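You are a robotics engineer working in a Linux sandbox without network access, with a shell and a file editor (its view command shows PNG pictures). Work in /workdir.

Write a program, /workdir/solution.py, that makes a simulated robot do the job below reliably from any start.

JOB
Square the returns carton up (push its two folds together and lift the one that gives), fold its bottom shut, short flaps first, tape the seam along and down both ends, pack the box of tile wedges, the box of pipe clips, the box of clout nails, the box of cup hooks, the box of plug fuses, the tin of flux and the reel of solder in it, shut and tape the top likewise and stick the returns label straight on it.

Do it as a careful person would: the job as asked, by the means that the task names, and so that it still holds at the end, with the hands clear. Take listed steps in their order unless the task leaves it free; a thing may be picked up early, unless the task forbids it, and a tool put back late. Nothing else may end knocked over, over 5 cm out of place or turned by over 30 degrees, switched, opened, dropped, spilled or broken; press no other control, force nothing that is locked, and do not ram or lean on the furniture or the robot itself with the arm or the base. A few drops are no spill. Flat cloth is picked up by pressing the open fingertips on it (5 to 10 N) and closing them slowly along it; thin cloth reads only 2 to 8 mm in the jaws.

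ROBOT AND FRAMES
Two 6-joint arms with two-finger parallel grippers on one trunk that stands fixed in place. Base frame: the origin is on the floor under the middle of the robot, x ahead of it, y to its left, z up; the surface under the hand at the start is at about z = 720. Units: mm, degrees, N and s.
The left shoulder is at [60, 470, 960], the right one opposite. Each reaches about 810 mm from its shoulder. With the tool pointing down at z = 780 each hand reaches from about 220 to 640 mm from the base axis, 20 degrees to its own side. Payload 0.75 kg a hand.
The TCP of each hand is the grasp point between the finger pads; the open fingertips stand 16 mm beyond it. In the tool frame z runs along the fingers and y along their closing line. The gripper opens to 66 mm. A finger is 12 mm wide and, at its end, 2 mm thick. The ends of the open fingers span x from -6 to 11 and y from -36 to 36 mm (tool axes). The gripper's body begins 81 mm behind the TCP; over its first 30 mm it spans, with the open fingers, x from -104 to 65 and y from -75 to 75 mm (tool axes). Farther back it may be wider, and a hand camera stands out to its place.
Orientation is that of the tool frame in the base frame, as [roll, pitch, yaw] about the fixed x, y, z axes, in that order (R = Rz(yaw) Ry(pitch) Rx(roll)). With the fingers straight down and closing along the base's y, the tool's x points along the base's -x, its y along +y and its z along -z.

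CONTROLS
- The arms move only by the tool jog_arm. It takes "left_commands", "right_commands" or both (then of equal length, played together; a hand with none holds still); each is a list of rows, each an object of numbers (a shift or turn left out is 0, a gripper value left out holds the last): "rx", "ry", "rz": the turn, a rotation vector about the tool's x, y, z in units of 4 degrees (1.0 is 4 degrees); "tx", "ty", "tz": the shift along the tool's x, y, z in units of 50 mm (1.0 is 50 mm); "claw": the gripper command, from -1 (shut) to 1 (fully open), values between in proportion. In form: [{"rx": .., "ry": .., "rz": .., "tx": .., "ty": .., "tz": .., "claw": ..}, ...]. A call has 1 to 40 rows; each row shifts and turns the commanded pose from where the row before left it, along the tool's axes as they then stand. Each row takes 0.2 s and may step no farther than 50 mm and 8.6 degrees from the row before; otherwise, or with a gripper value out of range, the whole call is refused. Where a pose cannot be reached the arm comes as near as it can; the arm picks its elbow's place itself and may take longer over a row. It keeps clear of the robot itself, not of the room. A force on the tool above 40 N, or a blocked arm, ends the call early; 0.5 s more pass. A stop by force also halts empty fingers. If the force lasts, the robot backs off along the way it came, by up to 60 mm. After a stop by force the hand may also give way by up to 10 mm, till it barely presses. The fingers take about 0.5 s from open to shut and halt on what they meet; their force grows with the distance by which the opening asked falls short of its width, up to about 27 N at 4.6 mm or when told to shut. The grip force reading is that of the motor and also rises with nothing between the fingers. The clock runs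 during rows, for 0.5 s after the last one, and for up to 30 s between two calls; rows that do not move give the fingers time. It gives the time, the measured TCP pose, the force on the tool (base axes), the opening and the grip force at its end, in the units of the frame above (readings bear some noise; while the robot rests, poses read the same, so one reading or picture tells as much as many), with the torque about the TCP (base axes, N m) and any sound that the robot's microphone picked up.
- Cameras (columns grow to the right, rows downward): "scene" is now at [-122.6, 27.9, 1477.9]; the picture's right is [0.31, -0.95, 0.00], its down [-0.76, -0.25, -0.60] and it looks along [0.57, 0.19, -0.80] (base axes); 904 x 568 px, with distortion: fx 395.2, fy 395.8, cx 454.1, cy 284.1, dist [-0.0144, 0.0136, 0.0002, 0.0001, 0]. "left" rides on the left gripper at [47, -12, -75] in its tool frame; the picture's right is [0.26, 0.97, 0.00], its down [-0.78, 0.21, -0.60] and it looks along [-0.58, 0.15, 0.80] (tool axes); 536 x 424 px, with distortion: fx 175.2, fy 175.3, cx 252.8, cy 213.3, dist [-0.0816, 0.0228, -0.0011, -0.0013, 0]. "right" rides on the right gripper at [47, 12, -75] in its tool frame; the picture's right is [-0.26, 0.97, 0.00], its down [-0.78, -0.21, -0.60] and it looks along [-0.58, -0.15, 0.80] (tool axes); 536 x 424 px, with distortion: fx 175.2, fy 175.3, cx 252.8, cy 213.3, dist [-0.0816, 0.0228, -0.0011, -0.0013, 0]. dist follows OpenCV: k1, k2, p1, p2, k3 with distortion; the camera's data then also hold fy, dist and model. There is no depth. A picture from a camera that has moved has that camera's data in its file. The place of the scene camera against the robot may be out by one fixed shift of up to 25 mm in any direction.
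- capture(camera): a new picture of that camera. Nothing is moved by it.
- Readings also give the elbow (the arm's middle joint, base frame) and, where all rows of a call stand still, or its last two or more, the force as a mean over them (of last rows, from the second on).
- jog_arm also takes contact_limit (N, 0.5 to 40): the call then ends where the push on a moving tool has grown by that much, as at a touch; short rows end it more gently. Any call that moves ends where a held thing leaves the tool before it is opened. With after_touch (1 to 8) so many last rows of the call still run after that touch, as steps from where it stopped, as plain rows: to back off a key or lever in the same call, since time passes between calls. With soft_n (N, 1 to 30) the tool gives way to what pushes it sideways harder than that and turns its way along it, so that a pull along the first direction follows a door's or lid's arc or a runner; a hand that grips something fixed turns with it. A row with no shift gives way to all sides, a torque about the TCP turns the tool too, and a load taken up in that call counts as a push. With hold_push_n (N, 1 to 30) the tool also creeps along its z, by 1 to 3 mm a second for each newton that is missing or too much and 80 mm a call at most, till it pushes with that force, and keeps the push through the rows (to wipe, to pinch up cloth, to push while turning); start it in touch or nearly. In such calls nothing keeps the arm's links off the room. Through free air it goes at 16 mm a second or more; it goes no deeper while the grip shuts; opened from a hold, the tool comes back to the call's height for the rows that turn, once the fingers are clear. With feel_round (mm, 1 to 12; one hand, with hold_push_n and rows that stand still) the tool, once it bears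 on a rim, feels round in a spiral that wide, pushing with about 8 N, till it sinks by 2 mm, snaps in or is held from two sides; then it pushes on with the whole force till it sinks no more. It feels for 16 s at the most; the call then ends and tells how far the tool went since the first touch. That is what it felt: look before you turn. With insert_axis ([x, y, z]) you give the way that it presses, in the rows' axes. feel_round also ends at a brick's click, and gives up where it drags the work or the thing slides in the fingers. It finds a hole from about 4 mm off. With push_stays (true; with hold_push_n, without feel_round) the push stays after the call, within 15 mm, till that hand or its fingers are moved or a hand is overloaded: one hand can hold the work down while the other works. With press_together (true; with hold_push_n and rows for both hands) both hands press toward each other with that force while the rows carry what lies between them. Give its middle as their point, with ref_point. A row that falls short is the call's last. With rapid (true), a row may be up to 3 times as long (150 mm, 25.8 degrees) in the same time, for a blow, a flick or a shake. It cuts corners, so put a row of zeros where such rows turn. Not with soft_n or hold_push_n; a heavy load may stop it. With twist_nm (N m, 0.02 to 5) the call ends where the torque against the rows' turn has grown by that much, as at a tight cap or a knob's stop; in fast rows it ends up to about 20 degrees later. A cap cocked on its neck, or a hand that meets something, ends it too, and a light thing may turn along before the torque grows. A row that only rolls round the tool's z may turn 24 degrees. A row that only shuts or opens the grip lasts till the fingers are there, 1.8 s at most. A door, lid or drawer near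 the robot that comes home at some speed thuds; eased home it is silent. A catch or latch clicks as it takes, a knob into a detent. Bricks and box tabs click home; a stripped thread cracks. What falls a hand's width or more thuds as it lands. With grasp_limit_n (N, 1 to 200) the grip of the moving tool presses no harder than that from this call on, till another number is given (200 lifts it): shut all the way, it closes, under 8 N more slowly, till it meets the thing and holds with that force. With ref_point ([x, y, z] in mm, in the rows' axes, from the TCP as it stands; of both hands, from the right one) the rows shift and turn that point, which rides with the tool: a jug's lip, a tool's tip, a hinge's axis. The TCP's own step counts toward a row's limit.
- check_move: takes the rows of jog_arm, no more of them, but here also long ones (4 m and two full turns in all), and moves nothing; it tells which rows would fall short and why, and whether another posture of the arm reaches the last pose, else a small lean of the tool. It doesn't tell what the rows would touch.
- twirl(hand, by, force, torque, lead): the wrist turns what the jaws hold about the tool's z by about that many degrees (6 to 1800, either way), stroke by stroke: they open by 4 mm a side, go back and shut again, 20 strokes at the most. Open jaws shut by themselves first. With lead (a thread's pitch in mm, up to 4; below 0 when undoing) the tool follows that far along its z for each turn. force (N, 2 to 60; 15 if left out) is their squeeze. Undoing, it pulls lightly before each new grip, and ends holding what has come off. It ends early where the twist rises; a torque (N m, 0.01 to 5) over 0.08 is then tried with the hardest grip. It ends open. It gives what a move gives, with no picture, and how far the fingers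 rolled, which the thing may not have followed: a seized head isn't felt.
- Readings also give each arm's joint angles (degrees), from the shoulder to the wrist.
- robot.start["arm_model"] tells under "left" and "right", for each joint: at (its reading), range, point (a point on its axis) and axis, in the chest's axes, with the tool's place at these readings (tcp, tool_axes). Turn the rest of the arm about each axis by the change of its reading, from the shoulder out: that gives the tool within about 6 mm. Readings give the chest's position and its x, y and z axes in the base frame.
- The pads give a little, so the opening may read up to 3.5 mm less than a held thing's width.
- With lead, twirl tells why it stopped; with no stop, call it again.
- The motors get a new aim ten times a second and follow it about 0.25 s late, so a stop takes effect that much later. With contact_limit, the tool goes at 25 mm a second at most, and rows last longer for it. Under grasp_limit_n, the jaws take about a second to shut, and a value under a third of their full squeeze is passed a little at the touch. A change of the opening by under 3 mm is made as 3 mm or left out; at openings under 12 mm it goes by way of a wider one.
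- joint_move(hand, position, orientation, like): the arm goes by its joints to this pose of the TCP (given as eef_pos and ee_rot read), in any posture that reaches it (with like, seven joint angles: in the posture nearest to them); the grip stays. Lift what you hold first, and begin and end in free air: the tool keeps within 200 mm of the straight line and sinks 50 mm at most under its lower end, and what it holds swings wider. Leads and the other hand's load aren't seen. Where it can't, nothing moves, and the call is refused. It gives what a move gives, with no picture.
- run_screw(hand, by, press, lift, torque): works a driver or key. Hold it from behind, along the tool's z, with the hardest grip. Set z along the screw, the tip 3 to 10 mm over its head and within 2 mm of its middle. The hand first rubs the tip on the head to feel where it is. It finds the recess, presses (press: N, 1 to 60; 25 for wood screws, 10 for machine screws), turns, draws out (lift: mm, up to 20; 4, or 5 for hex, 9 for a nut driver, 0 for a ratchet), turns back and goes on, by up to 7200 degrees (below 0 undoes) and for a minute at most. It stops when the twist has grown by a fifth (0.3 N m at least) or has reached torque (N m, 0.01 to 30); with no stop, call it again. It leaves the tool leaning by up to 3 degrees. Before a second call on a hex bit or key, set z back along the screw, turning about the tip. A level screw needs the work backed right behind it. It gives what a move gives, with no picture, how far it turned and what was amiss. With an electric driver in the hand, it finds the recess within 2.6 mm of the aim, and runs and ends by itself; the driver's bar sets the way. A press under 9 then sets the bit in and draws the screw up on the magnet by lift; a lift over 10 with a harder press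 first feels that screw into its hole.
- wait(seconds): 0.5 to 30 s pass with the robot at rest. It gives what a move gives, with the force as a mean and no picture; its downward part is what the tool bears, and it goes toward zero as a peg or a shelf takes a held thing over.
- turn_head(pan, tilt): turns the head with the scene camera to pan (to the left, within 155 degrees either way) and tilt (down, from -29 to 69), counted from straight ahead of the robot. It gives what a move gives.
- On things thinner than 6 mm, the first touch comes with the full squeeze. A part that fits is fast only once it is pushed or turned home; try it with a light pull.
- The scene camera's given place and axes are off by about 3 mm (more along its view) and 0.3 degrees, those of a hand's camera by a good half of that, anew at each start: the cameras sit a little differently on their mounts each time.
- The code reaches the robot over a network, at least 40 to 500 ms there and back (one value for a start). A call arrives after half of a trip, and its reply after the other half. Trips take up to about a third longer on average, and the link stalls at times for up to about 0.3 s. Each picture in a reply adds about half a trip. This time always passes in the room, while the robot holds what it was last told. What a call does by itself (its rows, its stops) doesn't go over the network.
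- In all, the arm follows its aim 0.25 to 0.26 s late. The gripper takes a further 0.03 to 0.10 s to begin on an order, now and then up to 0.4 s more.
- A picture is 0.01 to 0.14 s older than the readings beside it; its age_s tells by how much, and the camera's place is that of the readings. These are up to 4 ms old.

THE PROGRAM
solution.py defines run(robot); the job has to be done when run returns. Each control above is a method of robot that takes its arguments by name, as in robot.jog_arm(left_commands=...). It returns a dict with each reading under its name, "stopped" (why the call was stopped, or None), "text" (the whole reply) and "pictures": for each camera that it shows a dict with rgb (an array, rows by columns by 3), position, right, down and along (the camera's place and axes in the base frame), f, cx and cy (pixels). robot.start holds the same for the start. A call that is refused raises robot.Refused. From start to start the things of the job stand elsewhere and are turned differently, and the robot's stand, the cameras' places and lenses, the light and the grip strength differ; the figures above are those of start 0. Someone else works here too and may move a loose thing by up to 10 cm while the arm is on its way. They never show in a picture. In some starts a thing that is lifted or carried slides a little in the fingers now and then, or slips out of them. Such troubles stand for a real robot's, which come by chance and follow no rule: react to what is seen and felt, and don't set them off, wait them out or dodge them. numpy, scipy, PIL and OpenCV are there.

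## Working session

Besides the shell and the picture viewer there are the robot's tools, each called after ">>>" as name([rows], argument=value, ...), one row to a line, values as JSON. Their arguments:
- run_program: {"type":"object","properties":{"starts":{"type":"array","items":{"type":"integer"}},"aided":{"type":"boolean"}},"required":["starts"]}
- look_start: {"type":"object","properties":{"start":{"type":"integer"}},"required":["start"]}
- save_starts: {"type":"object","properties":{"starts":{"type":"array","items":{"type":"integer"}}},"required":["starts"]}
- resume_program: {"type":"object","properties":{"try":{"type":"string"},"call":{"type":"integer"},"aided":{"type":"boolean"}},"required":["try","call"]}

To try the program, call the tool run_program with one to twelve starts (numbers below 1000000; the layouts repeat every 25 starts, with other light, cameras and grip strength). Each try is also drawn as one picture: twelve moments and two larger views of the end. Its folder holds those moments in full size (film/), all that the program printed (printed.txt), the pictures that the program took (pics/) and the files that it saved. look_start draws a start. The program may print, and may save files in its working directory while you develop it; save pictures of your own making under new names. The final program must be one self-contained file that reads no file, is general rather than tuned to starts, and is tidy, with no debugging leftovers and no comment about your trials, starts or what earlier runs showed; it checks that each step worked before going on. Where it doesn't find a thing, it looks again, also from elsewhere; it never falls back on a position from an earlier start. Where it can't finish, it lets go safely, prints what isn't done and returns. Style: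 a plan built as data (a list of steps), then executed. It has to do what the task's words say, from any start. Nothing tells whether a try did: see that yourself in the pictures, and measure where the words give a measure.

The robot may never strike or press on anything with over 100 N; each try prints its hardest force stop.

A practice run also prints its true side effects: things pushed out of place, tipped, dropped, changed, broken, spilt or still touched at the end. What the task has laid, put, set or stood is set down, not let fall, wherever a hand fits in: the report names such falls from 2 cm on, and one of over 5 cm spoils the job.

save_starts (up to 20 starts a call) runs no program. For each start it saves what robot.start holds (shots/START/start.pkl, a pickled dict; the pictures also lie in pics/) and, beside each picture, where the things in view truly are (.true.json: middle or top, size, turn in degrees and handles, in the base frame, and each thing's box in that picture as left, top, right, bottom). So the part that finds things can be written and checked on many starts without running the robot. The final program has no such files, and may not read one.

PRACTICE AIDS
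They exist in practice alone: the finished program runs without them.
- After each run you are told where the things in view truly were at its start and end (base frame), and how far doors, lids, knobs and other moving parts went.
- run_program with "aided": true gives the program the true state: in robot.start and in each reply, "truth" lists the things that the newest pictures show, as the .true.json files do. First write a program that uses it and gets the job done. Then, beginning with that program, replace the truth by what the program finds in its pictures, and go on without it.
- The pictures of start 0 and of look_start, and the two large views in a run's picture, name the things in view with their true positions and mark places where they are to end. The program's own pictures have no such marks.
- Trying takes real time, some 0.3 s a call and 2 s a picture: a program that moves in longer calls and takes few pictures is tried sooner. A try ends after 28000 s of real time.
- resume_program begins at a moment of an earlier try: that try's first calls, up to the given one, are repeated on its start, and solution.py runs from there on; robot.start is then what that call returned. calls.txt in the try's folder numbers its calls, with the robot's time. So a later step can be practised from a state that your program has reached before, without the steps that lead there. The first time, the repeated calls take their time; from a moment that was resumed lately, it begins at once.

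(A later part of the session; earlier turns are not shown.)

```bash
cd /workdir; cat src/i_wares.py
```

```text
# ---------------------------------------------------------------- handling the wares

LEANS = range(-10, 46, 5)
PLUMB = frame(-Z, x=X)
FLOOR = 2 * BOARD
Grasp = namedtuple('Grasp', 'cost side take give')
Slot = namedtuple('Slot', 'enter x y z')
Held = namedtuple('Held', 'thing tool home width')


def ground(box, margin):
    """Balls that cover the table under a block and a margin round it."""
    ticks = [np.linspace(-half, half, 2 + int(half / 12)) for half in box.half]
    points = np.unique(np.round((box.pose @ family(*ticks))[:, :2] / 12), axis=0) * 12
    return Balls(np.column_stack([points, np.full(len(points), TABLE + 18)]), np.full(len(points), margin + 6.0))


def room_of(bench, *paths):
    """The room near the table that the arms take on some paths."""
    centres, radii = joined(*(bench.swept(path.side, path.knots) for path in paths))
    low = centres[:, 2] - radii < TABLE + 50
    return Balls(centres[low], radii[low] + 8)


def lies_in(room, ware, pose=None):
    return len(room.radii) > 0 and gap_to_blocks(room, ware.blocks(pose)) < 0


def table_stations(ware, pose, blocks):
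    """The way down to a ware on the table, for each lean of the hand and each way of turning it."""
    leans, yaws = family(LEANS, range(0, 360, 15 if ware.round else 180)).T
    R = np.array([pose.R @ rot_z(yaw) @ rot_y(lean) @ PLUMB for lean, yaw in zip(leans, yaws)])
    return [Station(tips_at(pose @ (0, 0, ware.grip + up), R), ware.opening, NO_PUSH, blocks, (), np.abs(leans) / 100)
            for up in (90, 45, 20, 0)]


def slot_stations(ware, carton, slot):
    """The way down into a slot of the carton, along it and a little up again."""
    leans, tilts, yaws = family(LEANS, range(-24, 25, 4), range(-20, 21, 10) if ware.round else (-4, 0, 4)).T
    R = np.array([carton.pose.R @ rot_z(yaw) @ rot_x(tilt) @ rot_y(lean) @ PLUMB for lean, tilt, yaw in zip(leans, tilts, yaws)])
    tilts = np.radians(np.abs(tilts))
    grip = (ware.grip * np.cos(tilts) + ware.size[1] / 2 * np.sin(tilts))[:, None] * Z
    way = [(slot.enter, z) for z in (205, 150, 100, slot.z + 30, slot.z + 5)] + [(slot.x, slot.z + up) for up in (4, 0, 28)]
    return [Station(tips_at(carton.pose @ (x, slot.y, z) + grip, R), ware.size[1] + 6, NO_PUSH, carton.blocks(), (),
                    tilts + np.abs(yaws) / 100) for x, z in way]


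def free_slots(bench, ware):
    """Where a ware may go: two rows of two boxes, pushed to the far end, and on them the small box and the round things.

    That leaves the near end free for bending its flap in."""
    number, before = bench.wares.index(ware), [w for w in bench.wares if w.slot]
    rows = [row for row in (1, -1) if number not in (1, 3, 6) or not bench.wares[number - 1].slot
            or bench.wares[number - 1].slot.y * row < 0]
    if number < 4:
        return [Slot(*((-45, -55), (32, 9))[number // 2], 38 * row, FLOOR) for row in rows]
    below = {row: [w.size[2] for w in before[:4] if w.slot.y * row > 0] or [34, 32] for row in rows}
    if number == 4:
        return [Slot(-40, -55, 32 * row, FLOOR + below[row][0]) for row in rows]
    return [Slot(0, 0, 32 * row, FLOOR + below[row][-1] + 2) for row in rows]


class Choices:
    """Stations with their cost for one hand, by the hand's lean."""

    def __init__(self, bench, side, stations):
        self.side, self.stations = side, stations
        self.rates = bench.rate(side, stations).reshape(len(LEANS), -1)
        self.best = self.rates.min(1)

    def at(self, lean):
        return picked(self.stations, [lean * self.rates.shape[1] + self.rates[lean].argmin()])

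    def to(self, give):
        """The best grasp that serves both these stations and others."""
        lean = (self.best + give.best).argmin()
        return Grasp(self.best[lean] + give.best[lean], self.side, self.at(lean), give.at(lean))


class Packing:
    """The ways of putting a ware into the carton from places on the table."""

    def __init__(self, bench, ware, carton):
        self.bench, self.ware, self.blocks = bench, ware, bench.things(ware) + [carton.body(FLAP)]
        self.gives = [(slot, Choices(bench, side, slot_stations(ware, carton, slot)))
                      for side in SIDES for slot in free_slots(bench, ware)]

    def takes(self, pose):
        return {side: Choices(self.bench, side, table_stations(self.ware, pose, self.blocks)) for side in SIDES}

    def best(self, pose):
        """The best grasp from a pose, and its slot."""
        takes = self.takes(pose)
        return min(((takes[give.side].to(give), slot) for slot, give in self.gives), key=lambda pair: pair[0].cost)


def parking_places(bench, ware, side, room):
    """Poses on the known table that are clear of some room and of other things, the handiest first."""
    spots = family(*(np.arange(a + 28, b - 27, 18) for a, b in zip(bench.low, bench.high)), (TABLE + 18,))
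    out = np.linalg.norm(spots[:, :2] - SHOULDER[side][:2], axis=1)
    spots, out = spots[out < 700], out[out < 700]
    poses, outline = [], family((-1, 0, 1), (-1, 1), (0,)) * (ware.size / 2 - 10)
    for turn in (0,) if ware.round else (0, 30, -30, 60, -60, 90):
        R = np.array([rot_z(heading(spot - SHOULDER[side]) + turn) for spot in spots])
        balls = Balls(spots[:, None] + outline @ R.swapaxes(1, 2), np.full(len(outline), 10.0))
        gap = gap_to_blocks(balls, [*bench.obstacles(ware), block(WORLD, (0, -900, 0), (200, 900, 900))])
        inside = (distance.cdist(balls.centres.reshape(-1, 3), room.centres) < room.radii + 12).any(1)
        free = (gap > 24) & ~inside.reshape(len(spots), -1).any(1)
        worth = np.abs(out - 420) / 3 - np.minimum(gap, 40) + abs(turn) / 3 - spots[:, 1] * SIGN[side] / 8
        poses += [(w, Pose(spot - 18 * Z, axes)) for w, spot, axes in zip(worth[free], spots[free], R[free])]
    return [pose for _, pose in sorted(poses, key=lambda pair: pair[0])]


def park(bench, ware, packing, room):
    """Moves a ware out of some room, to a place from which it can be packed. Tells whether there was a way."""
    blocks, found = bench.obstacles(ware), []
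    for side in SIDES:
        take = Choices(bench, side, table_stations(ware, ware.pose, blocks))
        if take.best.min() == math.inf:
            continue
        places = parking_places(bench, ware, side, room)
        for pose in places[:20] + places[20::max(1, len(places) // 40)]:
            grasp = take.to(Choices(bench, side, table_stations(ware, pose, blocks)))
            cost = grasp.cost < math.inf and grasp.cost + packing.best(pose)[0].cost
            if cost and cost < math.inf:
                found.append((cost + 0.05 * len(found), grasp, pose))
            if len(found) >= 6:
                break
        if found:
            _, grasp, pose = min(found, key=lambda row: row[0])
            convey(bench, ware, grasp, pose)
            bench.review()
            return True
    return False


def drag(bench, ware, room):
    """Draws a ware that is too far off to be gripped nearer, with the fingertips pressed on it. Tells whether it could."""
    plans, radius = [], norm(ware.size[:2]) / 2 - 5
    for side in SIDES:
        out = norm((ware.pose.p - SHOULDER[side])[:2])
        for bearing, length in family(range(0, 360, 15), range(30, 151, 20)):
            shift = length * rot_z(bearing)[:, 0]
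            left_over = norm((ware.pose.p + shift - SHOULDER[side])[:2])
            lane = ware.pose @ (0, 0, 18) + np.linspace(0.2, 1, 9)[:, None] * shift
            lane = Balls(lane, np.full(len(lane), radius))
            if 560 < out < 760 and left_over < out - 25 and gap_to_blocks(lane, bench.fixtures() + [bench.carton.hull()]) > 0:
                blockers = [w for w in bench.loose(ware) if lies_in(lane, w)]
                cost = max(left_over, 580) + length / 5 + 150 * len(blockers) + 40 * lies_in(room, ware, ware.pose.shifted(shift))
                plans.append((cost, side, shift, lane, blockers))
    for _, side, shift, lane, blockers in sorted(plans, key=lambda row: row[0])[:12]:
        R = np.array([rot_z(heading(SHOULDER[side] - ware.pose.p) + yaw) @ rot_y(lean) @ PLUMB @ rot_z(roll)
                      for yaw, lean, roll in family(range(-30, 31, 15), range(10, 61, 10), (0, 90, 270))])
        spot, press = ware.pose @ (0, 0, ware.size[2]) - 8 * unit(shift), 2 * unit(shift) - 5 * Z
        way = [(50 * Z, NO_PUSH), (15 * Z, NO_PUSH), (3 * Z, -5 * Z), (3 * Z + shift / 2, press), (3 * Z + shift, press),
               (15 * Z + shift, NO_PUSH), (50 * Z + shift, NO_PUSH)]
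        blocks = bench.obstacles(ware)
        try:
            path = bench.plan(side, [Station(tips_at(spot + d, R), SHUT, push, blocks) for d, push in way])
        except OutOfReach:
            continue
        if blockers:
            return clear(bench, joined(room, lane), blockers)
        bench.rest(other(side))
        bench.reach_for(path)
        bench.follow(7, **{side: path.knots[1:]})
        ware.pose = ware.pose.shifted(shift)
        bench.review()
        return True
    return False


def clear(bench, room, wares):
    """Moves some wares to places outside some room. Tells whether it moved any."""
    upright = isinstance(bench.carton, Carton) and bench.carton.top == UPRIGHT
    site = bench.carton if upright else Carton(work_sites(bench)[1], UPRIGHT)
    room = joined(room, bench.reserved)
    for means in (lambda w: park(bench, w, Packing(bench, w, site), room), lambda w: drag(bench, w, room)):
        if any(means(ware) for ware in wares):
            return True
    return False


def make_room(bench, room, also=lambda ware: False):
    """Clears some room of wares, and moves those that a further test names."""
    for _ in range(16):
        wares = [ware for ware in bench.loose() if lies_in(room, ware) or also(ware)]
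        if not wares:
            return
        if not clear(bench, room, wares):
            break
    if any(lies_in(room, ware) for ware in wares):
        raise Trouble('a ware cannot be moved out of the way')


def with_room(bench, planner):
    """The paths that a planner finds among given blocks. Wares that leave it none are moved first."""
    try:
        return planner(bench.things())
    except OutOfReach:
        make_room(bench, room_of(bench, *planner(bench.fixtures())))
        return planner(bench.things())


def convey(bench, ware, grasp, place):
    """Picks a ware up and sets it down in a Slot or at a pose on the table."""
    side, arm, before = grasp.side, bench.arms[grasp.side], ware.pose
    release = len(grasp.give) - isinstance(place, Slot)
    bench.rest(other(side))
    bench.reach_for(bench.plan(side, grasp.take))
    bench.check_from_hand(ware, side)
    if ware.round:
        ware.pose = Pose(ware.pose.p, before.R)
    change = ware.pose @ before.inverse()
    down = bench.plan(side, [s._replace(poses=change @ s.poses, avoid=()) for s in grasp.take], stay=True).knots
    bench.follow(12, **{side: down})
    bench.grip(**{side: SHUT})
    if not -9 < arm.width - ware.size[1] < 4:
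        raise Trouble(f'the grip has missed the {ware.name}')
    outline = ware.pose @ (family((-1, 0, 1), (-1, 1), (0, 2)) * (ware.size / 2 - 10) + 10 * Z)
    arm.load = Load(np.column_stack([arm.goal.local(outline), np.full(len(outline), 12)]), 1.5, TIP * Z, TIP * Z, None)
    arm.held, ware.pose = Held(ware, arm.goal, ware.pose, arm.width), None
    bench.follow(12, **{side: slack(down[-2::-1])})
    knots = slack(bench.plan(side, grasp.give, load=NO_LOAD).knots)
    bench.travel(side, knots[0].q, bench.obstacles())
    bench.follow(10, **{side: knots[1:release]})
    miss = arm.pose.p - arm.goal.p
    if arm.width < ware.size[1] - 9 or norm(miss) > 16:
        raise Trouble(f'the {ware.name} has not got to its place')
    ware.slot, ware.pose = (place, arm.held.home) if isinstance(place, Slot) else (None, place)
    arm.load, arm.held = NO_LOAD, None
    bench.grip(**{side: ware.size[1] + 8})
    bench.follow(14, **{side: knots[release:] + knots[2::-1]})


def pack(bench, number):
    ware = bench.wares[number]
    if ware.slot:
        return
    bench.review()
    for _ in range(5):
        packing = Packing(bench, ware, bench.carton)
        grasp, slot = packing.best(ware.pose)
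        if grasp.cost < 6:
            break
        if park(bench, ware, packing, bench.reserved) or grasp.cost == math.inf and free_up(bench, ware):
            continue
        break
    if grasp.cost == math.inf:
        raise Trouble(f'no hand can bring the {ware.name} into the carton')
    convey(bench, ware, grasp, slot)


def free_up(bench, ware):
    """Makes a ware easier to take, by moving its neighbours away or else drawing it nearer. Tells whether it could."""
    for side in SIDES:
        try:
            path = bench.plan(side, table_stations(ware, ware.pose, bench.fixtures() + [bench.carton.hull()]), beside=[None])
        except OutOfReach:
            continue
        room = room_of(bench, path)
        if clear(bench, room, [w for w in bench.loose(ware) if lies_in(room, w)]):
            return True
    return drag(bench, ware, bench.reserved)


def check_packed(bench, number):
    """The ware was felt in the jaws down to its slot. It must also have left its place on the table."""
    ware = bench.wares[number]
    view = bench.review()
    seen = bench.sight(ware, [view])
    if seen.seen > 0.6 and seen.quality > 3 * POOR:
        ware.slot = None
        raise Trouble(f'the {ware.name} still lies on the table')


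def put_back(bench, side):
    """Sets what a hand holds down where it belongs."""
    arm = bench.arms[side]
    thing, tool, home, width = arm.held
    opening = min(width + 28, OPEN)
    way = [Station(stack([tool.shifted(up * Z)]), None) for up in (80, 30, 10, 0)]
    path = bench.plan(side, [station._replace(opening=SHUT) for station in way])
    bench.reach_for(path)
    bench.tread([path], 1, None, 6)
    arm.load, arm.held, thing.pose = NO_LOAD, None, home
    bench.move(**{side: tool})
    bench.grip(**{side: opening})
    bench.move(10, **{side: tool.ahead(-15).shifted(65 * Z)})
```

```bash
cd /workdir; cat src/j_tube.py src/z_plan.py
```

```text
# ---------------------------------------------------------------- squaring the carton and standing it up

VEE, OVERBENT, NEARER = 20, 133, -25
PINCH = tips_at((-107, 0, 87), frame(rot_y(3.4) @ X, x=-Y))
UNDER_SLAB = block(WORLD, (-300, -700, TABLE), (175, 700, 830))


def stop_station(pose, blocks, angle, force=0, gap=0, up=0):
    """The shut left fingertips as a stop at the left fold, and later low on the wall that rises from it."""
    c, s = cos_sin(angle)
    rise, tilt = np.interp(angle, (40, 50, 92), (-3, 16, 28)), np.interp(angle, (15, 40, 50, 92), (26, 7, 7, 46))
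    point = vec(NEARER, 122 - max(rise, 0) * c + 4 * s, 1 if angle <= 40 else 4 + rise * s)
    pitches, rolls = family((-10, 0, 10, 20), (0, 180)).T
    R = np.array([pose.R @ rot_x(-tilt) @ rot_y(-pitch) @ DOWN @ rot_z(roll) for pitch, roll in zip(pitches, rolls)])
    push = pose.R @ vec(0, -force, np.interp(angle, (30, 40, 50, 60, 80), (-3, 0, 2, -1, 0)) * (force > 0))
    return Station(tips_at(pose @ (point + (0, gap, up)), R), SHUT, push, blocks, (), np.abs(pitches) / 30)


def vee_station(pose, blocks, angle, force=0, down=0, gap=0, up=0):
    """The open right jaws on the right fold: one finger behind it, the other's tip on top."""
    c, s = cos_sin(angle)
    top = 11 + 170 * s
    lap = min(OPEN * cos_sin(VEE)[1], top - 1)
    y = -120 - 170 * c - 3.5 * s + lap * min(c / s, math.tan(math.radians(VEE + 5))) * min(1, angle / 9) ** 2
    pitches = np.arange(-10, 31, 5)
    R = np.array([pose.R @ rot_x(VEE) @ rot_y(-pitch) @ DOWN for pitch in pitches])
    return Station(tips_at(pose @ (NEARER, y - gap, top - lap + up) + OPEN / 2 * R[..., 1], R), OPEN,
                   pose.R @ vec(0, force, -down), blocks, (), np.abs(pitches - min(angle, 90) / 6) / 25)


def squaring_paths(bench, tube, blocks):
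    """Both hands push the folds together and the right one lifts its fold. It then goes on alone, well past square."""
    stop, vee = partial(stop_station, tube.pose, blocks), partial(vee_station, tube.pose, blocks)
    start = min(tube.angle, 92) if tube.angle > 8 else 2
    squeeze = min(21, 6400 / ((tube.pose @ (NEARER, -290, 0))[0] - SHOULDER['right'][0]))
    pairs = [(stop(start, 0, gap, up), vee(start, 0, 0, gap, up))
             for gap, up in ((10, 60), (9, 12), (9, 4), (0, 2))]
    if start == 2:
        pairs += [(stop(2, force), vee(2, force, up=2)) for force in (squeeze / 3, 2 * squeeze / 3, squeeze)]
        pairs += [(stop(2, squeeze), vee(angle, squeeze, up=up)) for angle, up in ((4, 7), (8, 10))]
    for angle in [a for a in (12, 15, 20, 25, 30, 35, 40, 45, 50, 55, 60, 70, 80, 86) if a > start] + [92]:
        force, down = np.interp(angle, (15, 30, 40, 60), (squeeze, 15, 7, 4)), np.interp(angle, (50, 80, 92), (1, 3, 8))
        pairs.append((stop(angle, force * (angle < 85)), vee(angle, force, down)))
    pairs += [(stop(92, 0, gap, up), pairs[-1][1]) for gap, up in ((25, 30), (70, 90), (120, 150))]
    left, right = map(list, zip(*pairs))
    right += [vee(angle, 2, 7) for angle in (100, 110, 120, 127, OVERBENT)]
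    right += [vee(angle, 1, 4) for angle in (127, 120, 110, 100, 90)]
    right += [vee(90, 0, 0, gap, up) for gap, up in ((0, 5), (40, 25), (80, 60))]
    return bench.plan_both(left, right, turn=11)


def feel_table(bench, path):
    """Lowers a hand till it sinks no more, and corrects the arm's height and its path by where that is."""
    arm = bench.arms[path.side]
    for _ in range(6):
        height = arm.pose.p[2]
        bench.move(**{path.side: arm.goal.shifted(-2.5 * Z)})
        if arm.pose.p[2] > height - 0.7 and arm.pose.p[2] > arm.goal.p[2] + 2:
            break
    half = arm.width / 2 + 2
    error = np.clip((arm.pose @ family((-6, 11), (-half, half), (TIP,)))[:, 2].min() - TABLE, -6, 6)
    arm.base[2] -= error
    path.knots[:] = moved(path.side, path.knots, error * Z)


def square(bench):
    bench.review()
    left, right = paths = with_room(bench, lambda blocks: squaring_paths(bench, bench.carton, blocks))
    bench.reach_for(*paths)
    bench.tread(paths, 1, 3, 8)
    for path in paths if bench.carton.angle <= 8 else ():
        feel_table(bench, path)
    bench.tread(paths, 2, 9, 4)
    bench.tread(paths, 9, len(left.knots) - 3, 10, 3)
    if bench.left.pose.p[2] < bench.left.goal.p[2] - 8:
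        bench.move(8, left=bench.left.pose.shifted(bench.carton.pose.R @ (0, 25, 0)))
    bench.tread([left], -3, None, 14)
    if bench.right.pose.p[2] < bench.right.goal.p[2] - 4 and bench.right.force[2] < 3:
        raise Trouble('the right hand has lost the fold')
    bench.tread([right], len(left.knots), -8, 10)
    bench.call('wait', seconds=10)
    bench.tread([right], -8, None, 10)
    bench.carton.angle = 92


def check_square(bench):
    tube, view = bench.carton, bench.look()
    tube.angle = max((2, 35, 65, 92), key=lambda angle: fit(tube_parts, [view], tube.pose, (angle,), size=130).weight)
    bench.follow_carton(view)
    if abs(tube.angle - 90) > 7:
        raise Trouble('the carton is not square')


def standing_path(bench, tube, blocks):
    """The right hand pinches the top wall's near flap, turns that end up and sets the carton on its site.

    Returns that path and the room that the carton takes on it."""
    shear = -85 * cos_sin(tube.angle)[0]
    pinch, site = PINCH.shifted(shear * Y), work_sites(bench)[0]
    start, turn = tube.pose @ (0, shear, 0), wrap(yaw_of(site) - 270 - yaw_of(tube.pose))
    ways = family((340, 370, 400), (-200, -160, -120), (0.3, 0.45, 0.6))
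    ways[:, 0] += site.p[0] - 380

    def hanging(f, lift):
        pitch = np.interp(f, (0, 0.55), (11.6, 90))
        c, s = cos_sin(pitch)
        return stack([Pose(vec(*(np.interp(f, (0, 0.55, 1), at) for at in zip(start, (x, y), site.p)),
                               TABLE + HALF_TUBE * s + 88 * c + lift),
                           tube.pose.R @ rot_z(np.interp(f, (first, 1), (0, turn))) @ rot_y(pitch)) for x, y, first in ways])

    cartons = [hanging(f, np.interp(f, (0, 0.1, 0.45, 0.6), (3, 10, 15, 28))) for f in np.linspace(0, 1, 15)]
    outline = family(np.linspace(-1, 1, 8), np.linspace(-1, 1, 8), (-1, 1)) * (HALF_TUBE, HALF_LENGTH, 88)
    swept = np.array([c.p[:, None] + outline @ c.R.swapaxes(1, 2) for c in cartons[1:]]).swapaxes(0, 1).reshape(len(ways), -1, 3)
    gap = gap_to_blocks(Balls(swept, np.full(swept.shape[1], 4.0)), [*blocks, SLAB])
    cost = np.where(gap > 0, 2 * np.maximum(0, 1 - gap / 20), np.inf)
    lying = Pose(np.tile(start + 88 * Z, (len(ways), 1)), np.tile(tube.pose.R, (len(ways), 1, 1)))
    reach = [lying @ tips_at(pinch @ (TIP * Z) + d, rot_y(11.6) @ pinch.R) for d in ((-62, 0, 40), (-58, 0, 8), (0, 0, -2))]
    stations = [Station(poses, OPEN, NO_PUSH, blocks, (), cost) for poses in reach]
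    stations += [Station(poses @ pinch, SHUT, NO_PUSH, blocks) for poses in cartons + [hanging(1, 12)]]
    stations += [Station(hanging(1, 0) @ pinch, SHUT, -2 * Z, blocks), Station(hanging(1, 70) @ pinch, 30, NO_PUSH, blocks)]
    path = bench.plan('right', stations)
    low = swept[path.picks[0]][swept[path.picks[0], :, 2] < TABLE + 50]
    return path, Balls(low * (1, 1, 0) + (TABLE + 18) * Z, np.full(len(low), 22.0))


def stand(bench):
    bench.review()
    make_room(bench, standing_path(bench, bench.carton, bench.fixtures())[1])
    path, _ = standing_path(bench, bench.carton, bench.things())
    bench.reach_for(path)
    bench.tread([path], 1, 3, 10)
    bench.grip(right=SHUT)
    bench.tread([path], 3, -3, 14, 4)
    bench.tread([path], -3, -1, 6)
    bench.grip(right=30)
    bench.carton = Carton(work_sites(bench)[0], BOTTOM_UP)
    bench.tread([path], -1, None, 15)


def opening_room(bench, pose, spare):
    """The room that the carton and the hands need to square it at a pose and stand it up; None if that cannot be done."""
    fixtures, hulls = bench.fixtures(), [Tube(pose, angle).hull() for angle in (2, OVERBENT)]
    room = joined(*(ground(hull, 4 + spare) for hull in hulls))
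    if gap_to_blocks(room, fixtures + [UNDER_SLAB]) < 0:
        return None
    try:
        paths = squaring_paths(bench, Tube(pose, 2), fixtures)
        if min(path.room for path in paths) < spare / 2:
            return None
        path, swept = standing_path(bench, Tube(pose, 92), fixtures)
    except OutOfReach:
        return None
    if max(p.cost for p in (*paths, path)) > 2.2 - spare / 20:
        return None
    flat, leaning = ground(hulls[0], 10), ground(block(pose, (-HALF_TUBE, 0, 0), (HALF_TUBE, 160, 0)), 10)
    return joined(flat, leaning, swept, room_of(bench, *paths, path))


def opening_place(bench):
    """The nearest pose at which the flat carton can be opened, and the room that it takes on its way and there."""
    now = bench.carton.pose
    room = opening_room(bench, now, 0)
    if room:
        return now, room
    yaw = yaw_of(now)
    moves = family(range(-60, 121, 15), range(-90, 121, 15), (0, -yaw / 2, -yaw))
    for x, y, turn in sorted(moves, key=lambda move: norm(move * (1, 1, 2))):
        pose = Pose(now.p + (x, y, 0), rot_z(yaw + turn))
        lane = joined(*(ground(Tube(now.toward(pose, f), 2).hull(), 4) for f in (0.35, 0.7)))
        room = gap_to_blocks(lane, bench.fixtures()) > 0 and opening_room(bench, pose, 12)
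        if room:
            return pose, joined(room, lane)
    raise Trouble('there is no room to open the carton')


def clear_table(bench):
    """Moves the wares away that lie where the carton is to be worked on, or that no hand could take from beside it."""
    bottom, packing, _ = work_sites(bench)
    bodies = [ground(Carton(bottom.toward(packing, f), UPRIGHT).body(), 25) for f in (0, 0.5, 1)]
    gun = [ground(box, 45) for box in bench.gun.blocks()]
    bench.reserved = joined(*bodies, *gun)
    blocks = bench.fixtures() + [block(packing, (-134, -99, 0), (134, 99, UPRIGHT + FLAP))]

    def can_take(ware, blocks):
        return any(bench.rate(side, table_stations(ware, ware.pose, blocks)).min() < 3 for side in SIDES)

    def shut_in(ware):
        return not can_take(ware, blocks) and can_take(ware, bench.fixtures())

    make_room(bench, joined(opening_place(bench)[1], *bodies), shut_in)


def check_cleared(bench):
    bench.review()
    if any(lies_in(ground(Carton(site, UPRIGHT).body(), 5), ware) for site in work_sites(bench)[:2] for ware in bench.loose()):
        raise Trouble('a ware still lies where the carton is to stand')


def lay_out(bench):
    """Draws the flat carton, with both hands pressed on it, to where it can be opened."""
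    bench.review()
    pose, room = opening_place(bench)
    now = bench.carton.pose
    if pose is now:
        return
    make_room(bench, room)
    now = bench.carton.pose
    leans = family(range(-20, 31, 10), range(-30, 31, 10), (0, 90, 180, 270))
    R = np.array([rot_y(-pitch) @ rot_x(tilt) @ DOWN @ rot_z(roll) for pitch, tilt, roll in leans])

    def stations(spot, blocks):
        pull = 3 * unit(pose @ spot - now @ spot)
        way = [(0, 50, NO_PUSH), (0, 12, NO_PUSH), (0, 2, -6 * Z), *((f, 2, pull - 6 * Z) for f in (0.1, 0.4, 0.7, 1)),
               (1, 12, NO_PUSH), (1, 50, NO_PUSH)]
        return [Station(tips_at(now.toward(pose, f) @ spot + up * Z, R), SHUT, push, blocks, (),
                        np.abs(leans[:, :2]).sum(1) / 60) for f, up, push in way]

    paths = with_room(bench, lambda blocks: bench.plan_both(stations(vec(-10, 70, 8), blocks), stations(vec(-10, -210, 11), blocks)))
    bench.reach_for(*paths)
    bench.tread(paths, 1, None, 7)
    bench.carton.pose = pose


def check_laid_out(bench):
    bench.review()
    if not opening_room(bench, bench.carton.pose, 0):
        raise Trouble('the flat carton does not lie where it can be opened')


# ---------------------------------------------------------------- the plan

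Step = namedtuple('Step', 'words act check tries', defaults=(3,))
PLAN = [
    Step('find the things', survey, check_survey),
    Step('clear the working room', clear_table, check_cleared),
    Step('lay the flat carton where it can open', lay_out, check_laid_out, 4),
    Step('square the carton up', square, check_square, 4),
    Step('stand it bottom up', stand, partial(check_site, number=0)),
    Step('fold the bottom shut', fold_bottom, check_flaps),
    Step('tape the bottom', tape, check_tape, 4),
    Step('turn the carton over', turn_over, partial(check_site, number=1)),
    *(Step(f'pack the {row[0]}', partial(pack, number=i), partial(check_packed, number=i), 5) for i, row in enumerate(WARES)),
    Step('slide the carton clear of the robot', keep_site, partial(check_site, number=2)),
    Step('fold the top shut', fold_top, check_flaps),
    Step('tape the top', tape, check_tape, 4),
    Step('stick the label on', stick_label, check_label),
    Step('press the label down', press_label, check_label_straight, 2),
    Step('leave the tape gun in its place', settle_gun, check_gun),
]


def back_out(bench, side):
    """Takes a hand out of touch: the gun straight up, anything else back the way it came."""
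    arm = bench.arms[side]
    if arm.held and arm.width < arm.held.width - 8:
        arm.held.thing.near = arm.pose.p
        arm.load, arm.held = NO_LOAD, None
    if not arm.held and arm.load is not LABEL_LOAD and arm.opening == SHUT and arm.width > 1.5:
        bench.grip(**{side: min(arm.width + 16, OPEN)})
    apart = np.array([np.abs(q - arm.aim).sum() for q in arm.trail or [arm.aim]])
    trail = arm.trail[:1 + np.argmax(apart < apart.min() + 3)]
    if arm.load is GUN_LOAD:
        bench.move(10, right=arm.goal.shifted(max(0, 1000 - arm.goal.p[2], 40) * Z))
    elif len(trail) > 1:
        bench.follow(14, **{side: [Knot(q) for q in trail[::-1]]})


def recover(bench):
    """Gets both hands free and empty after something has gone wrong."""
    for side in sorted(SIDES[::-1], key=lambda side: bench.arms[side].held is not None) * 3:
        with suppress(Trouble, bench.robot.Refused):
            back_out(bench, side)
            if bench.arms[side].held:
                put_back(bench, side)
            bench.rest(side)


def carry_out(bench, step):
    """Does a step and checks it, again if need be. Tells whether it worked."""
    for _ in range(step.tries):
        try:
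            step.act(bench)
            step.check(bench)
            return True
        except (Trouble, bench.robot.Refused) as trouble:
            print(f'{step.words}: {trouble}')
            recover(bench)
    return False


def give_up(bench):
    """Lets go of whatever a hand still has, low over the table, and takes the hands clear."""
    recover(bench)


def run(robot):
    bench = Bench(robot)
    for number, step in enumerate(PLAN):
        if not carry_out(bench, step):
            give_up(bench)
            print('Not done:', '; '.join(later.words for later in PLAN[number:]))
            return
    print('The job is done.')
```

```bash
cd /workdir; cat src/h_bench.py src/d_space.py
```

```text
# ---------------------------------------------------------------- the things on the table

class Thing:
    """A thing on the table: its looks, the boxes that it fills, the hand on its side and where to search for it."""

    def __init__(self, name, parts, boxes, side, area, yaws):
        self.name, self.parts, self.boxes, self.side, self.area, self.yaws = name, parts, boxes, side, area, yaws
        self.middle = np.concatenate([part.points for part in parts]).mean(0)
        self.pose, self.near, self.setting = None, None, parts

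    def lose(self):
        """Forgets the pose, but not the whereabouts."""
        if self.pose:
            self.pose, self.near = None, self.pose.p

    def blocks(self, pose=None):
        return [block(pose or self.pose, low, high) for low, high in self.boxes]


class Ware(Thing):
    """One of the things to pack. Its pose lies under its middle, with x along its length."""

    def __init__(self, name, size, looks, paint):
        self.size, self.round, self.slot = vec(*size), looks is not box_parts, None
        half = self.size / 2 * (0.9 if self.round else 1)
        super().__init__(name, looks(size, paint), [((-half[0], -half[1], 0), (half[0], half[1], size[2]))], 'left',
                         ((170, -340), (780, 520)), range(0, 180, 15))
        self.grip, self.opening = max(size[2] - 20, 9), min(size[1] + 16, OPEN)
        self.setting = amid_table(self.parts)


WARES = [('box of tile wedges', (75, 50, 36), box_parts, 'yellow'), ('box of pipe clips', (75, 48, 34), box_parts, 'blue'),
         ('box of clout nails', (70, 45, 32), box_parts, 'orange'), ('box of cup hooks', (70, 45, 28), box_parts, 'green'),
         ('box of plug fuses', (60, 40, 22), box_parts, 'purple'), ('tin of flux', (52, 52, 34), tin_parts, 'red'),
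         ('reel of solder', (52, 52, 28), reel_parts, 'dark')]
REST = vec(0, -20, 112, 0, 88, 0)
HAND_CAMERA = vec(47, 0, -75)
ALL_OVER = ((250, 300), (250, 120), (520, 300), (540, 60), (540, -160), (280, -300))
POOR = 0.15


class Bench(Pilot):
    """The robot and what it has seen on its table."""

    def __init__(self, robot):
        super().__init__(robot)
        self.wares = [Ware(*row) for row in WARES]
        self.gun = Thing('tape gun', GUN_PARTS, [((-60, -12, 0), (80, 12, 45)), ((76, -30, 0), (188, 80, 56)),
                                                 ((180, -48, 0), (249, 10, 56))],
                         'right', ((140, -700), (640, -160)), range(-48, 49, 6))
        self.label = Thing('returns label', LABEL_PARTS, [((-57, -60, 0), (84, 60, LABEL_LIFT + 1))],
                           'right', ((400, -620), (820, -60)), range(-54, 55, 6))
        self.carton = self.reserved = self.gun_home = None
        self.low, self.high = vec(175, -900), vec(700, 900)
        self.guards = [block(WORLD, (175, -900, TABLE), (900, 900, 815)), block(WORLD, (690, -600, TABLE), (900, 600, 1020))]

    def loose(self, but=None):
        """The wares that lie on the table."""
        return [ware for ware in self.wares if ware.pose and ware.slot is None and ware is not but]

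    def fixtures(self, but=None):
        known = [thing for thing in (self.gun, self.label) if thing.pose and thing is not but]
        return self.guards + [box for thing in known for box in thing.blocks()]

    def things(self, but=None):
        return self.fixtures(but) + [box for ware in self.loose(but) for box in ware.blocks()]

    def obstacles(self, but=None):
        return self.things(but) + ([self.carton.hull()] if self.carton else [])

    def reach_for(self, *paths):
        for path in paths:
            self.approach(path, self.obstacles())

    def rest(self, *sides):
        for side in sides or SIDES:
            self.travel(side, REST, self.obstacles())
            if not self.arms[side].exact and not self.arms[side].load.weight:
                self.pin(side)

    def capture(self, camera):
        return View(self, camera, self.call('capture', camera=camera)['pictures'][camera])

    def look(self):
        """A picture of the table with the arms out of the way."""
        self.rest()
        return self.capture('scene')

    def peek(self, side, point, toward=None):
        """A picture of a point from a hand camera near it, if need be from a given side of it."""
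        poses = []
        for bearing, slope in family(range(0, 360, 30), (35, 55, 80)):
            back = rot_z(bearing) @ rot_y(-slope) @ X
            hidden = screens(self.carton.hull(), point + 230 * back, point + 25 * back)
            if back @ toward > 0.45 if toward is not None else not hidden:
                turns = [frame(-back, x=X + 0.01) @ rot_z(roll) @ rot_y(45) for roll in range(0, 360, 30)]
                poses += [Pose(point + 230 * back - R @ HAND_CAMERA, R) for R in turns]
        self.reach_for(self.plan(side, [Station(stack(poses), OPEN, NO_PUSH, self.obstacles() + [TOP])], want=30))
        return self.capture(side)

    def look_at(self, *spots):
        """Pictures of spots on the table, each from the nearer hand that can get there."""
        views = []
        for x, y in spots:
            for side in SIDES if y > 0 else SIDES[::-1]:
                with suppress(OutOfReach):
                    views.append(self.peek(side, vec(x, y, TABLE + 20)))
                    self.rest(side)
                    break
        return views

    def sight(self, thing, views, pose=None, slack=6, size=110):
        """How a thing suits the best of some pictures, near a pose or else near where it was last seen."""
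        pose, views = pose or thing.pose, [view.behind(self.carton.hull()) for view in views]
        return fit(lambda: thing.parts, best_views(views, pose @ thing.middle, 4), pose, slack=slack, size=size)

    def find(self, thing, views):
        """Searches some pictures for a thing, round its whereabouts if they are known. Tells whether it showed."""
        thing.lose()
        area = thing.area if thing.near is None else (thing.near[:2] - 135, thing.near[:2] + 135)
        views, taken, fits = [view.behind(self.carton.hull()) for view in views], self.obstacles()[len(self.guards):], []
        for pose in search(thing.parts, views, *area, thing.yaws, 20):
            if gap_to_blocks(Balls((pose @ thing.middle)[None], np.zeros(1)), taken) > 12:
                pose = self.sight(thing, views, pose, slack=12, size=70).pose
                patches, _ = patches_for(thing.setting, best_views(views, pose.p, 9), pose, 0, 70)
                fits.append(verdict(patches, thing.setting, pose))
        fits = [f for f in fits if f.seen > 0.45 and f.quality > POOR]
        if fits:
            thing.pose = self.sight(thing, views, max(fits, key=lambda f: f.merit).pose, slack=4).pose
        return bool(fits)

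    def find_again(self, thing, view):
        """Searches a picture for a thing, then one from a hand at its whereabouts, and at last the whole table."""
        if self.find(thing, [view]) or thing.near is not None and self.find(thing, [view, *self.look_at(thing.near[:2])]):
            return
        near, thing.near = thing.near, None
        if not self.find(thing, [view, *self.look_at(*ALL_OVER)]):
            thing.near = near
            raise Trouble(f'the {thing.name} is nowhere to be seen')

    def review(self, *things):
        """Looks whether the carton and some things, or else all unpacked wares, are still where they were."""
        view = self.look()
        self.follow_carton(view)
        things = things or [ware for ware in self.wares if ware.slot is None]
        for thing in things:
            seen = thing.pose and self.sight(thing, [view])
            if seen and seen.seen > 0.6 and seen.quality < POOR:
                thing.lose()
            elif seen and seen.seen > 0.6 and norm(seen.pose.p - thing.pose.p) > 6:
                thing.pose = seen.pose
        for thing in things:
            if not thing.pose:
                self.find_again(thing, view)
        return view

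    def check_from_hand(self, thing, side):
        """Refits a thing's pose from the hand that hovers at it."""
        view = self.capture(side)
        seen = self.sight(thing, [view], size=150)
        if seen.quality < POOR or norm(seen.pose.p - thing.pose.p) > 25:
            self.find(thing, [view])
            raise Trouble(f'the {thing.name} is not where it was')
        thing.pose = seen.pose

    def sight_carton(self, view, pose=None, shaped=False):
        """How the carton suits a picture. With shaped, the long flaps' folds are fitted too."""
        carton = self.carton
        if isinstance(carton, Tube):
            return fit(tube_parts, [view], pose or carton.pose, (carton.angle,), size=260)
        shape = [carton.folds[flap] for flap in LONG] if shaped else ()
        return fit(lambda *folds: carton_parts(carton.top, {**carton.folds, **dict(zip(LONG, folds))}), [view],
                   pose or carton.pose, shape, size=260)

    def follow_carton(self, view, shaped=False):
        """Updates the carton from a picture; it may have been shifted."""
        carton = self.carton
        seen = self.sight_carton(view, shaped=shaped)
        if seen.quality < 0.72:
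            tries = [self.sight_carton(view, carton.pose @ slid(*shift, 0), shaped) for shift in family((-60, 60), (-60, 60))]
            seen = max([seen, *tries], key=lambda f: f.weight)
        if seen.quality < 0.6:
            raise Trouble('the carton does not look as it should')
        carton.pose = seen.pose
        if isinstance(carton, Tube):
            carton.angle = max(abs(seen.shape[0]), 2)
        else:
            carton.folds.update(zip(LONG, np.clip(seen.shape, 0, 90)))


# ---------------------------------------------------------------- getting ready

SURVEY = np.array([[25, -10, 145, 70, 45, 15], [-5, -15, 150, 100, 30, -110], [55, 25, 120, 75, -65, -45],
                   [30, -10, 130, 160, 35, 40], [35, 40, 55, 165, -85, 150], [20, 0, 100, 50, 55, 140],
                   [70, 10, 125, -80, 80, 120], [65, 10, 130, -80, 40, 0], [70, 20, 115, -60, 95, -40],
                   [40, 15, 60, -5, 95, 10], [10, 45, 70, 85, 90, -30], [5, -5, 110, -50, 35, -60]], float)


def survey(bench):
    """Calibrates arms and cameras on pictures from many postures, and finds every thing in them."""
    bench.call('turn_head', pan=-5, tilt=52)
    views = [bench.look()]
    for side in SIDES:
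        for q in SURVEY:
            bench.travel(side, q, bench.obstacles())
            views.append(bench.capture(side))
        bench.rest(side)
    if calibrate(bench, views, find_matches(views)) < 500:
        raise Trouble('the pictures have too little in common')
    for camera in ('scene', *SIDES):
        bench.whites[camera] = table_colour([view for view in views if view.camera == camera])
    views[0] = bench.look()
    bench.carton = Tube(search(tube_parts(2), views[:1], (220, -240), (560, 160), range(-40, 41, 5), 1)[0], 2)
    bench.follow_carton(views[0])
    for thing in (bench.label, bench.gun, *bench.wares):
        if not bench.find(thing, [view for view in views if view.camera != other(thing.side)]):
            bench.find_again(thing, views[0])
    level(bench, views)
    take_stock(bench)


def take_stock(bench):
    """Notes how far the table is known to reach, where the leaflet may stand behind it, and the gun's place."""
    spread = np.concatenate([corners(box) for box in bench.obstacles()[len(bench.guards):]])[:, :2]
    bench.low, bench.high = spread.min(0), spread.max(0)
    farthest = max(thing.pose.p[0] for thing in (bench.label, *bench.wares))
    bench.guards = [block(WORLD, (max(farthest + 55, 670), -600, TABLE), (1000, 600, 1020))]
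    bench.gun_home = bench.gun.pose


def level(bench, views):
    """Corrects the heights of arms and cameras, so that the wares are seen to stand on the table."""
    close = [view for view in views if view.camera == 'left']
    lift = np.median([fit(lambda up, parts=ware.parts: [part._replace(points=part.points + up * Z) for part in parts],
                          best_views(close, ware.pose @ ware.middle, 7), ware.pose, (0,), slack=6, size=110).shape[0]
                      for ware in bench.wares])
    for shift in (bench.left.base, bench.right.base, bench.head_shift):
        shift[2] -= np.clip(lift, -8, 8)
    for view in views:
        view.place()
    for thing in (bench.label, bench.gun, *bench.wares):
        thing.pose = bench.sight(thing, [view for view in views if view.camera != other(thing.side)], slack=4).pose


def check_survey(bench):
    bench.review(bench.label, bench.gun, *bench.wares)


def work_sites(bench):
    """Where the carton stands to have its bottom shut, to be packed and to have its top shut."""
    x = bench.low[0] + 125
    packing = on_table(max(x, 345), np.interp(x, (345, 420), (-25, 20)), np.interp(x, (345, 420), (160, 150)))
    return on_table(max(x, 380), -80, 165), packing, on_table(max(x, 412), -55, 152)


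# ---------------------------------------------------------------- keeping clear

Block = namedtuple('Block', 'pose half')


def block(pose, low, high):
    """The box between two corners that are given in a pose's axes."""
    low, high = vec(*low), vec(*high)
    return Block(Pose(pose @ ((low + high) / 2), pose.R), np.abs(high - low) / 2)


def balls_on(low, high, radius=5, gap=13):
    """Balls (x, y, z, radius) that line the faces of a box."""
    ticks = [np.linspace(a + radius, b - radius, max(2, math.ceil((b - a - 2 * radius) / gap) + 1))
             for a, b in zip(low, high)]
    return np.array([[*p, radius] for p in itertools.product(*ticks) if any(c in (t[0], t[-1]) for c, t in zip(p, ticks))])


def finger_balls():
    balls = []
    for z in (14.5, 10, 4, -3, -11, -20, -30, -42, -55, -68):
        back = min(TIP - z, 61)
        inner, outer, wide = 0.087 * back, 2 + 0.41 * back, np.interp(back, (0, 61), (8.5, 30))
        radius = min((outer - inner) / 2, 6)
        across = np.linspace(radius - wide, wide - radius, math.ceil(2 * (wide - radius) / (4 + radius)) + 1)
        balls += [[x + 2.5, y, z, radius] for x in across for y in {round(inner + radius, 1), round(outer - radius, 1)}]
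    return np.array(balls)


FINGER = finger_balls()
PALM = np.vstack([balls_on((-30, -75, -104), (25, 75, -79), 7, 16), balls_on((-104, -25, -140), (-30, 25, -92), 8, 18),
                  balls_on((30, -28, -98), (65, 28, -72), 7, 16), [[0, 0, z, 36] for z in (-130, -160, -200)]])
TOP, SLAB = block(WORLD, (100, -1000, 0), (1200, 1000, TABLE)), block(WORLD, (-300, -700, 770), (175, 700, 830))
FURNITURE = [TOP, SLAB]


LIMB_RADII = vec(36, 36, 36, 36, 36, 38, 45, 52, 40, 30, 30, 30)
Balls = namedtuple('Balls', 'centres radii')


def arm_balls(side, tool, q, opening, load):
    """Balls that cover an arm, or a stack of them: first the fingers and what they hold, then the hand and links."""
    finger = FINGER + (0, opening / 2, 0, 0)
    hand = np.vstack([finger, finger * (1, -1, 1, 1), load.balls, PALM])
    yaw, lean = np.radians(-SIGN[side] * q[..., 0]), np.radians(q[..., 1] + UPPER_BEND)
    upper = UPPER * np.array([np.cos(yaw) * np.sin(lean), np.sin(yaw) * np.sin(lean), np.cos(lean)]).T[..., None, :]
    elbow, wrist, f = SHOULDER[side] + upper, tool.ahead(-HAND).p[..., None, :], np.linspace(0, 1, 8)[:, None]
    centres = [tool.p[..., None, :] + hand[:, :3] @ tool.R.swapaxes(-1, -2), wrist + f * (elbow - wrist),
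               elbow - f[1:5] * upper]
    return Balls(np.concatenate(centres, -2).astype(np.float32), np.append(hand[:, 3], LIMB_RADII).astype(np.float32))


def gap_to_blocks(balls, blocks):
    gap = np.full(balls.centres.shape[:-2], 100.0)
    points = balls.centres.reshape(-1, 3)
    low, high = points.min(0) - 80, points.max(0) + 80
    for pose, half in blocks:
        extent = np.abs(pose.R) @ half
        if np.all(pose.p + extent > low) and np.all(pose.p - extent < high):
            beyond = np.abs(np.float32(pose.R.T) @ points.T - np.float32(pose.p @ pose.R)[:, None]) - np.float32(half)[:, None]
            apart = np.sqrt((np.maximum(beyond, 0) ** 2).sum(0)) + np.minimum(beyond.max(0), 0)
            gap = np.minimum(gap, (apart.reshape(balls.centres.shape[:-1]) - balls.radii).min(-1))
    return gap


def screens(box, eye, points):
    """Whether a block lies between an eye and each of some points."""
    start = box.pose.local(eye)
    ray = box.pose.local(points) - start + 1e-9
    enter, leave = np.sort([(side * box.half - start) / ray for side in (-1, 1)], 0)
    return np.maximum(enter.max(-1), 0) < np.minimum(leave.min(-1), 1)


def joined(*rooms):
    return Balls(*map(np.concatenate, zip(*rooms)))


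def coarse(balls):
    """An arm's balls with only every third one of the hand."""
    some = np.r_[0:len(balls.radii) - 15:3, -15:0]
    return Balls(balls.centres[..., some, :], balls.radii[some])


def gap_between(balls, others):
    centres, radii = coarse(balls)
    apart = (distance.cdist(centres.reshape(-1, 3), others.centres) - others.radii).min(1)
    return (apart.reshape(centres.shape[:-1]) - radii).min(-1)


def other(side):
    return SIDES[1 - SIDES.index(side)]


def route(side, start, goal, room):
    """Joint angles to pass on a way from start to goal. room(q) tells the arm's clearance."""
    ends = min(room(start), 25) - 1, min(room(goal), 25) - 1

    def length(a, b):
        return norm((a - b) * (6, 5, 4, 2, 2, 1))

    def clear(a, b):
        fractions = np.linspace(0, 1, 2 + int(length(a, b) / 14))
        path = (a + f * (b - a) for f in sorted(fractions, key=lambda v: (v * 7.3) % 1))
        return all(room(q) >= min(25, ends[0] + length(q, start) / 8, ends[1] + length(q, goal) / 8) for q in path)

    if clear(start, goal):
        return [goal]
    random = np.random.default_rng(0)
    f = random.uniform(-0.1, 1.1, (900, 1)) + random.normal(0, 0.2, (900, 6))
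    vias = start + f * (goal - start) + random.normal((0, -12, -8, 0, 0, 0), (20, 18, 18, 15, 25, 10), (900, 6))
    vias = sorted((q for q in vias if margin(q) > 6 and q[2] > 25), key=lambda q: length(start, q) + length(q, goal))
    out, back = [], []
    for via in vias:
        if room(via) < 30 or links(side, via).tool.p[0] < 120:
            continue
        reached, leads_on = clear(start, via), clear(via, goal)
        if reached and leads_on:
            return [via, goal]
        for pair in [(via, b) for b in back[:6]] * reached + [(a, via) for a in out[:6]] * leads_on:
            if clear(*pair):
                return [*pair, goal]
        out += [via] * reached
        back += [via] * leads_on
    raise OutOfReach(f'the {side} hand finds no free way')


def strain(q):
    """How near joint angles come to their limits, to a straight elbow and to a straight wrist."""
    spare, elbow = margin(q), np.nan_to_num(q[..., 2]) - UPPER_BEND
    cost = np.maximum(0, 1 - spare / 12) + 2 * np.maximum(0, 1 - elbow / 40) ** 2
    cost += 0.5 * np.maximum(0, 1 - np.abs(np.nan_to_num(q[..., 4])) / 15)
    return np.where((spare < 2.5) | (elbow < 14), np.inf, cost)


Station = namedtuple('Station', 'poses opening push avoid touch cost', defaults=(NO_PUSH, (), (), 0.0))
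Path = namedtuple('Path', 'side knots picks cost room')


def picked(stations, picks):
    return [s._replace(poses=Pose(s.poses.p[picks], s.poses.R[picks]), cost=0.0) for s in stations]


class Pilot(Rig):
    """The robot, with a sense of the room that its arms need."""

    def balls(self, side, q=None, opening=None, load=None):
        arm = self.arms[side]
        q = arm.aim if q is None else q
        return arm_balls(side, arm.true_pose(q), q, arm.opening if opening is None else opening, load or arm.load)

    def swept(self, side, knots=(Knot(None),), load=None):
        """The room that an arm takes as it stands, or at all of some knots."""
        return joined(*(coarse(self.balls(side, knot.q, knot.opening, load)) for knot in knots))

    def room_at(self, side, station, picks, q, load, partner):
        balls = arm_balls(side, Pose(station.poses.p[picks], station.poses.R[picks]), q, station.opening, load)
        body = Balls(balls.centres[:, -len(PALM) - len(LIMB_RADII):], balls.radii[-len(PALM) - len(LIMB_RADII):])
        gaps = [gap_to_blocks(balls, [*station.avoid, SLAB]), gap_to_blocks(body, [*station.touch, TOP])]
        return np.min(gaps if partner is None else [*gaps, gap_between(balls, partner) - 15], 0)

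    def costs(self, side, stations, want, turn, stay, load, partners):
        """Dynamic programming over the stations' poses and both wrist postures."""
        arm, total, before, trail = self.arms[side], None, None, []
        for station, partner in zip(stations, partners):
            count = len(station.poses.p)
            q, axes = arm.options(station.poses).reshape(-1, 6), np.tile(station.poses.R.reshape(-1, 9), (2, 1))
            own = (strain(q).reshape(2, -1) + station.cost).ravel()
            live = np.flatnonzero(own < np.inf)
            if total is None:
                apart = np.abs(q[live] - arm.aim)
                reach, came = 0.02 * apart.sum(1) + np.where(stay & (apart.max(1) > 40), np.inf, 0), live
            else:
                was, was_q, was_axes = before
                barred = distance.cdist(q[live], was_q, 'chebyshev') > 40
                if turn is None:
                    barred |= live[:, None] % count != was % count
                else:
                    barred |= axes[live] @ was_axes.T < 1 + 2 * cos_sin(turn)[0]
                step = np.where(barred, np.inf, total + 0.04 * distance.cdist(q[live], was_q))
                reach, came = step.min(1), step.argmin(1)
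            keep = reach < np.inf
            if not keep.any():
                raise OutOfReach(f'the {side} hand cannot reach {station.poses.p[0].round()}')
            live, reach, came = live[keep], reach[keep], came[keep]
            picks, back = np.unique(live % count, return_inverse=True)
            room = self.room_at(side, station, picks, q[picks], load, partner)[back]
            keep = room > 0
            if not keep.any():
                raise OutOfReach(f'the {side} hand finds no room at {station.poses.p[0].round()}')
            live, room = live[keep], room[keep]
            total = reach[keep] + own[live] + 4 * np.maximum(0, 1 - room / want) ** 2
            before = live, q[live], axes[live]
            trail.append((live % count, q[live], came[keep], room))
        return total, trail

    def plan(self, side, stations, want=12, turn=None, stay=False, load=None, beside=None):
        """The best path that takes one pose from each station.

        The whole arm keeps clear of a station's blocks to avoid, and all but the fingers and their load of those to
        touch, if it can by want mm. From station to station the tool turns by turn degrees at most; without turn it
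        takes the same pick at all of them. With stay the path begins near the present joint angles. The other arm
        takes the room that beside lists, station by station (None for none), or else stands as it does."""
        partners = beside or [self.swept(other(side))]
        partners = partners + partners[-1:] * len(stations)
        total, trail = self.costs(side, stations, want, turn, stay, load or self.arms[side].load, partners)
        at, knots, picks, room = total.argmin(), [], [], math.inf
        for station, (pick, q, came, gap) in zip(stations[::-1], trail[::-1]):
            knots.insert(0, Knot(q[at], station.opening, station.push))
            picks.insert(0, pick[at])
            room, at = min(room, gap[at]), came[at]
        return Path(side, knots, picks, total.min() / len(stations), room)

    def rate(self, side, stations, want=12, beside=None):
        """For each pick, the cost of the path that takes it at all stations; infinite where there is none."""
        rates = np.full(len(stations[0].poses.p), np.inf)
        try:
            total, trail = self.costs(side, stations, want, None, False, NO_LOAD, [beside] * len(stations))
        except OutOfReach:
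            return rates
        np.minimum.at(rates, trail[-1][0], total / len(stations))
        return rates

    def plan_both(self, left, right, **how):
        """Paths that both hands pass side by side, station by station."""
        stations = {'left': left, 'right': right}
        for side in SIDES:
            first = self.plan(side, stations[side], beside=[None], **how)
            taken = [self.swept(side, [knot]) for knot in first.knots]
            try:
                second = self.plan(other(side), stations[other(side)], beside=taken, **how)
            except OutOfReach:
                if side == SIDES[-1]:
                    raise
                continue
            return sorted((first, second), key=lambda path: path.side)

    def travel(self, side, goal, blocks):
        """Takes an arm through free air to the given joint angles."""
        arm, partner = self.arms[side], self.swept(other(side))
        if np.abs(goal - arm.aim).max() < 0.1:
            return

        def room(q):
            balls = self.balls(side, q)
            if arm.load.up is not None and (arm.true_pose(q).R @ arm.load.up)[2] < -0.25:
                return -1
            return min(gap_to_blocks(balls, [*blocks, *FURNITURE]), gap_between(balls, partner) - 15)

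        step, turn = (25, 4) if arm.load.weight else (40, 7)
        self.follow(step, turn, **{side: [Knot(q) for q in route(side, arm.aim, goal, room)]})
        arm.trail = [goal]
        arm.learn()

    def approach(self, path, blocks):
        """Brings a hand to the beginning of its path."""
        side, (q, opening, _) = path.side, path.knots[0]
        self.travel(side, q, blocks)
        if opening != self.arms[side].opening:
            self.grip(**{side: opening})

    def tread(self, paths, first, end, step, turn=6):
        """Takes hands along a part of their paths, side by side."""
        self.follow(step, turn, **{path.side: path.knots[first:end] for path in paths})

    def retreat(self, *paths):
        """Takes hands back along their paths without pushing."""
        self.follow(14, **{path.side: slack(path.knots[::-1]) for path in paths})
```

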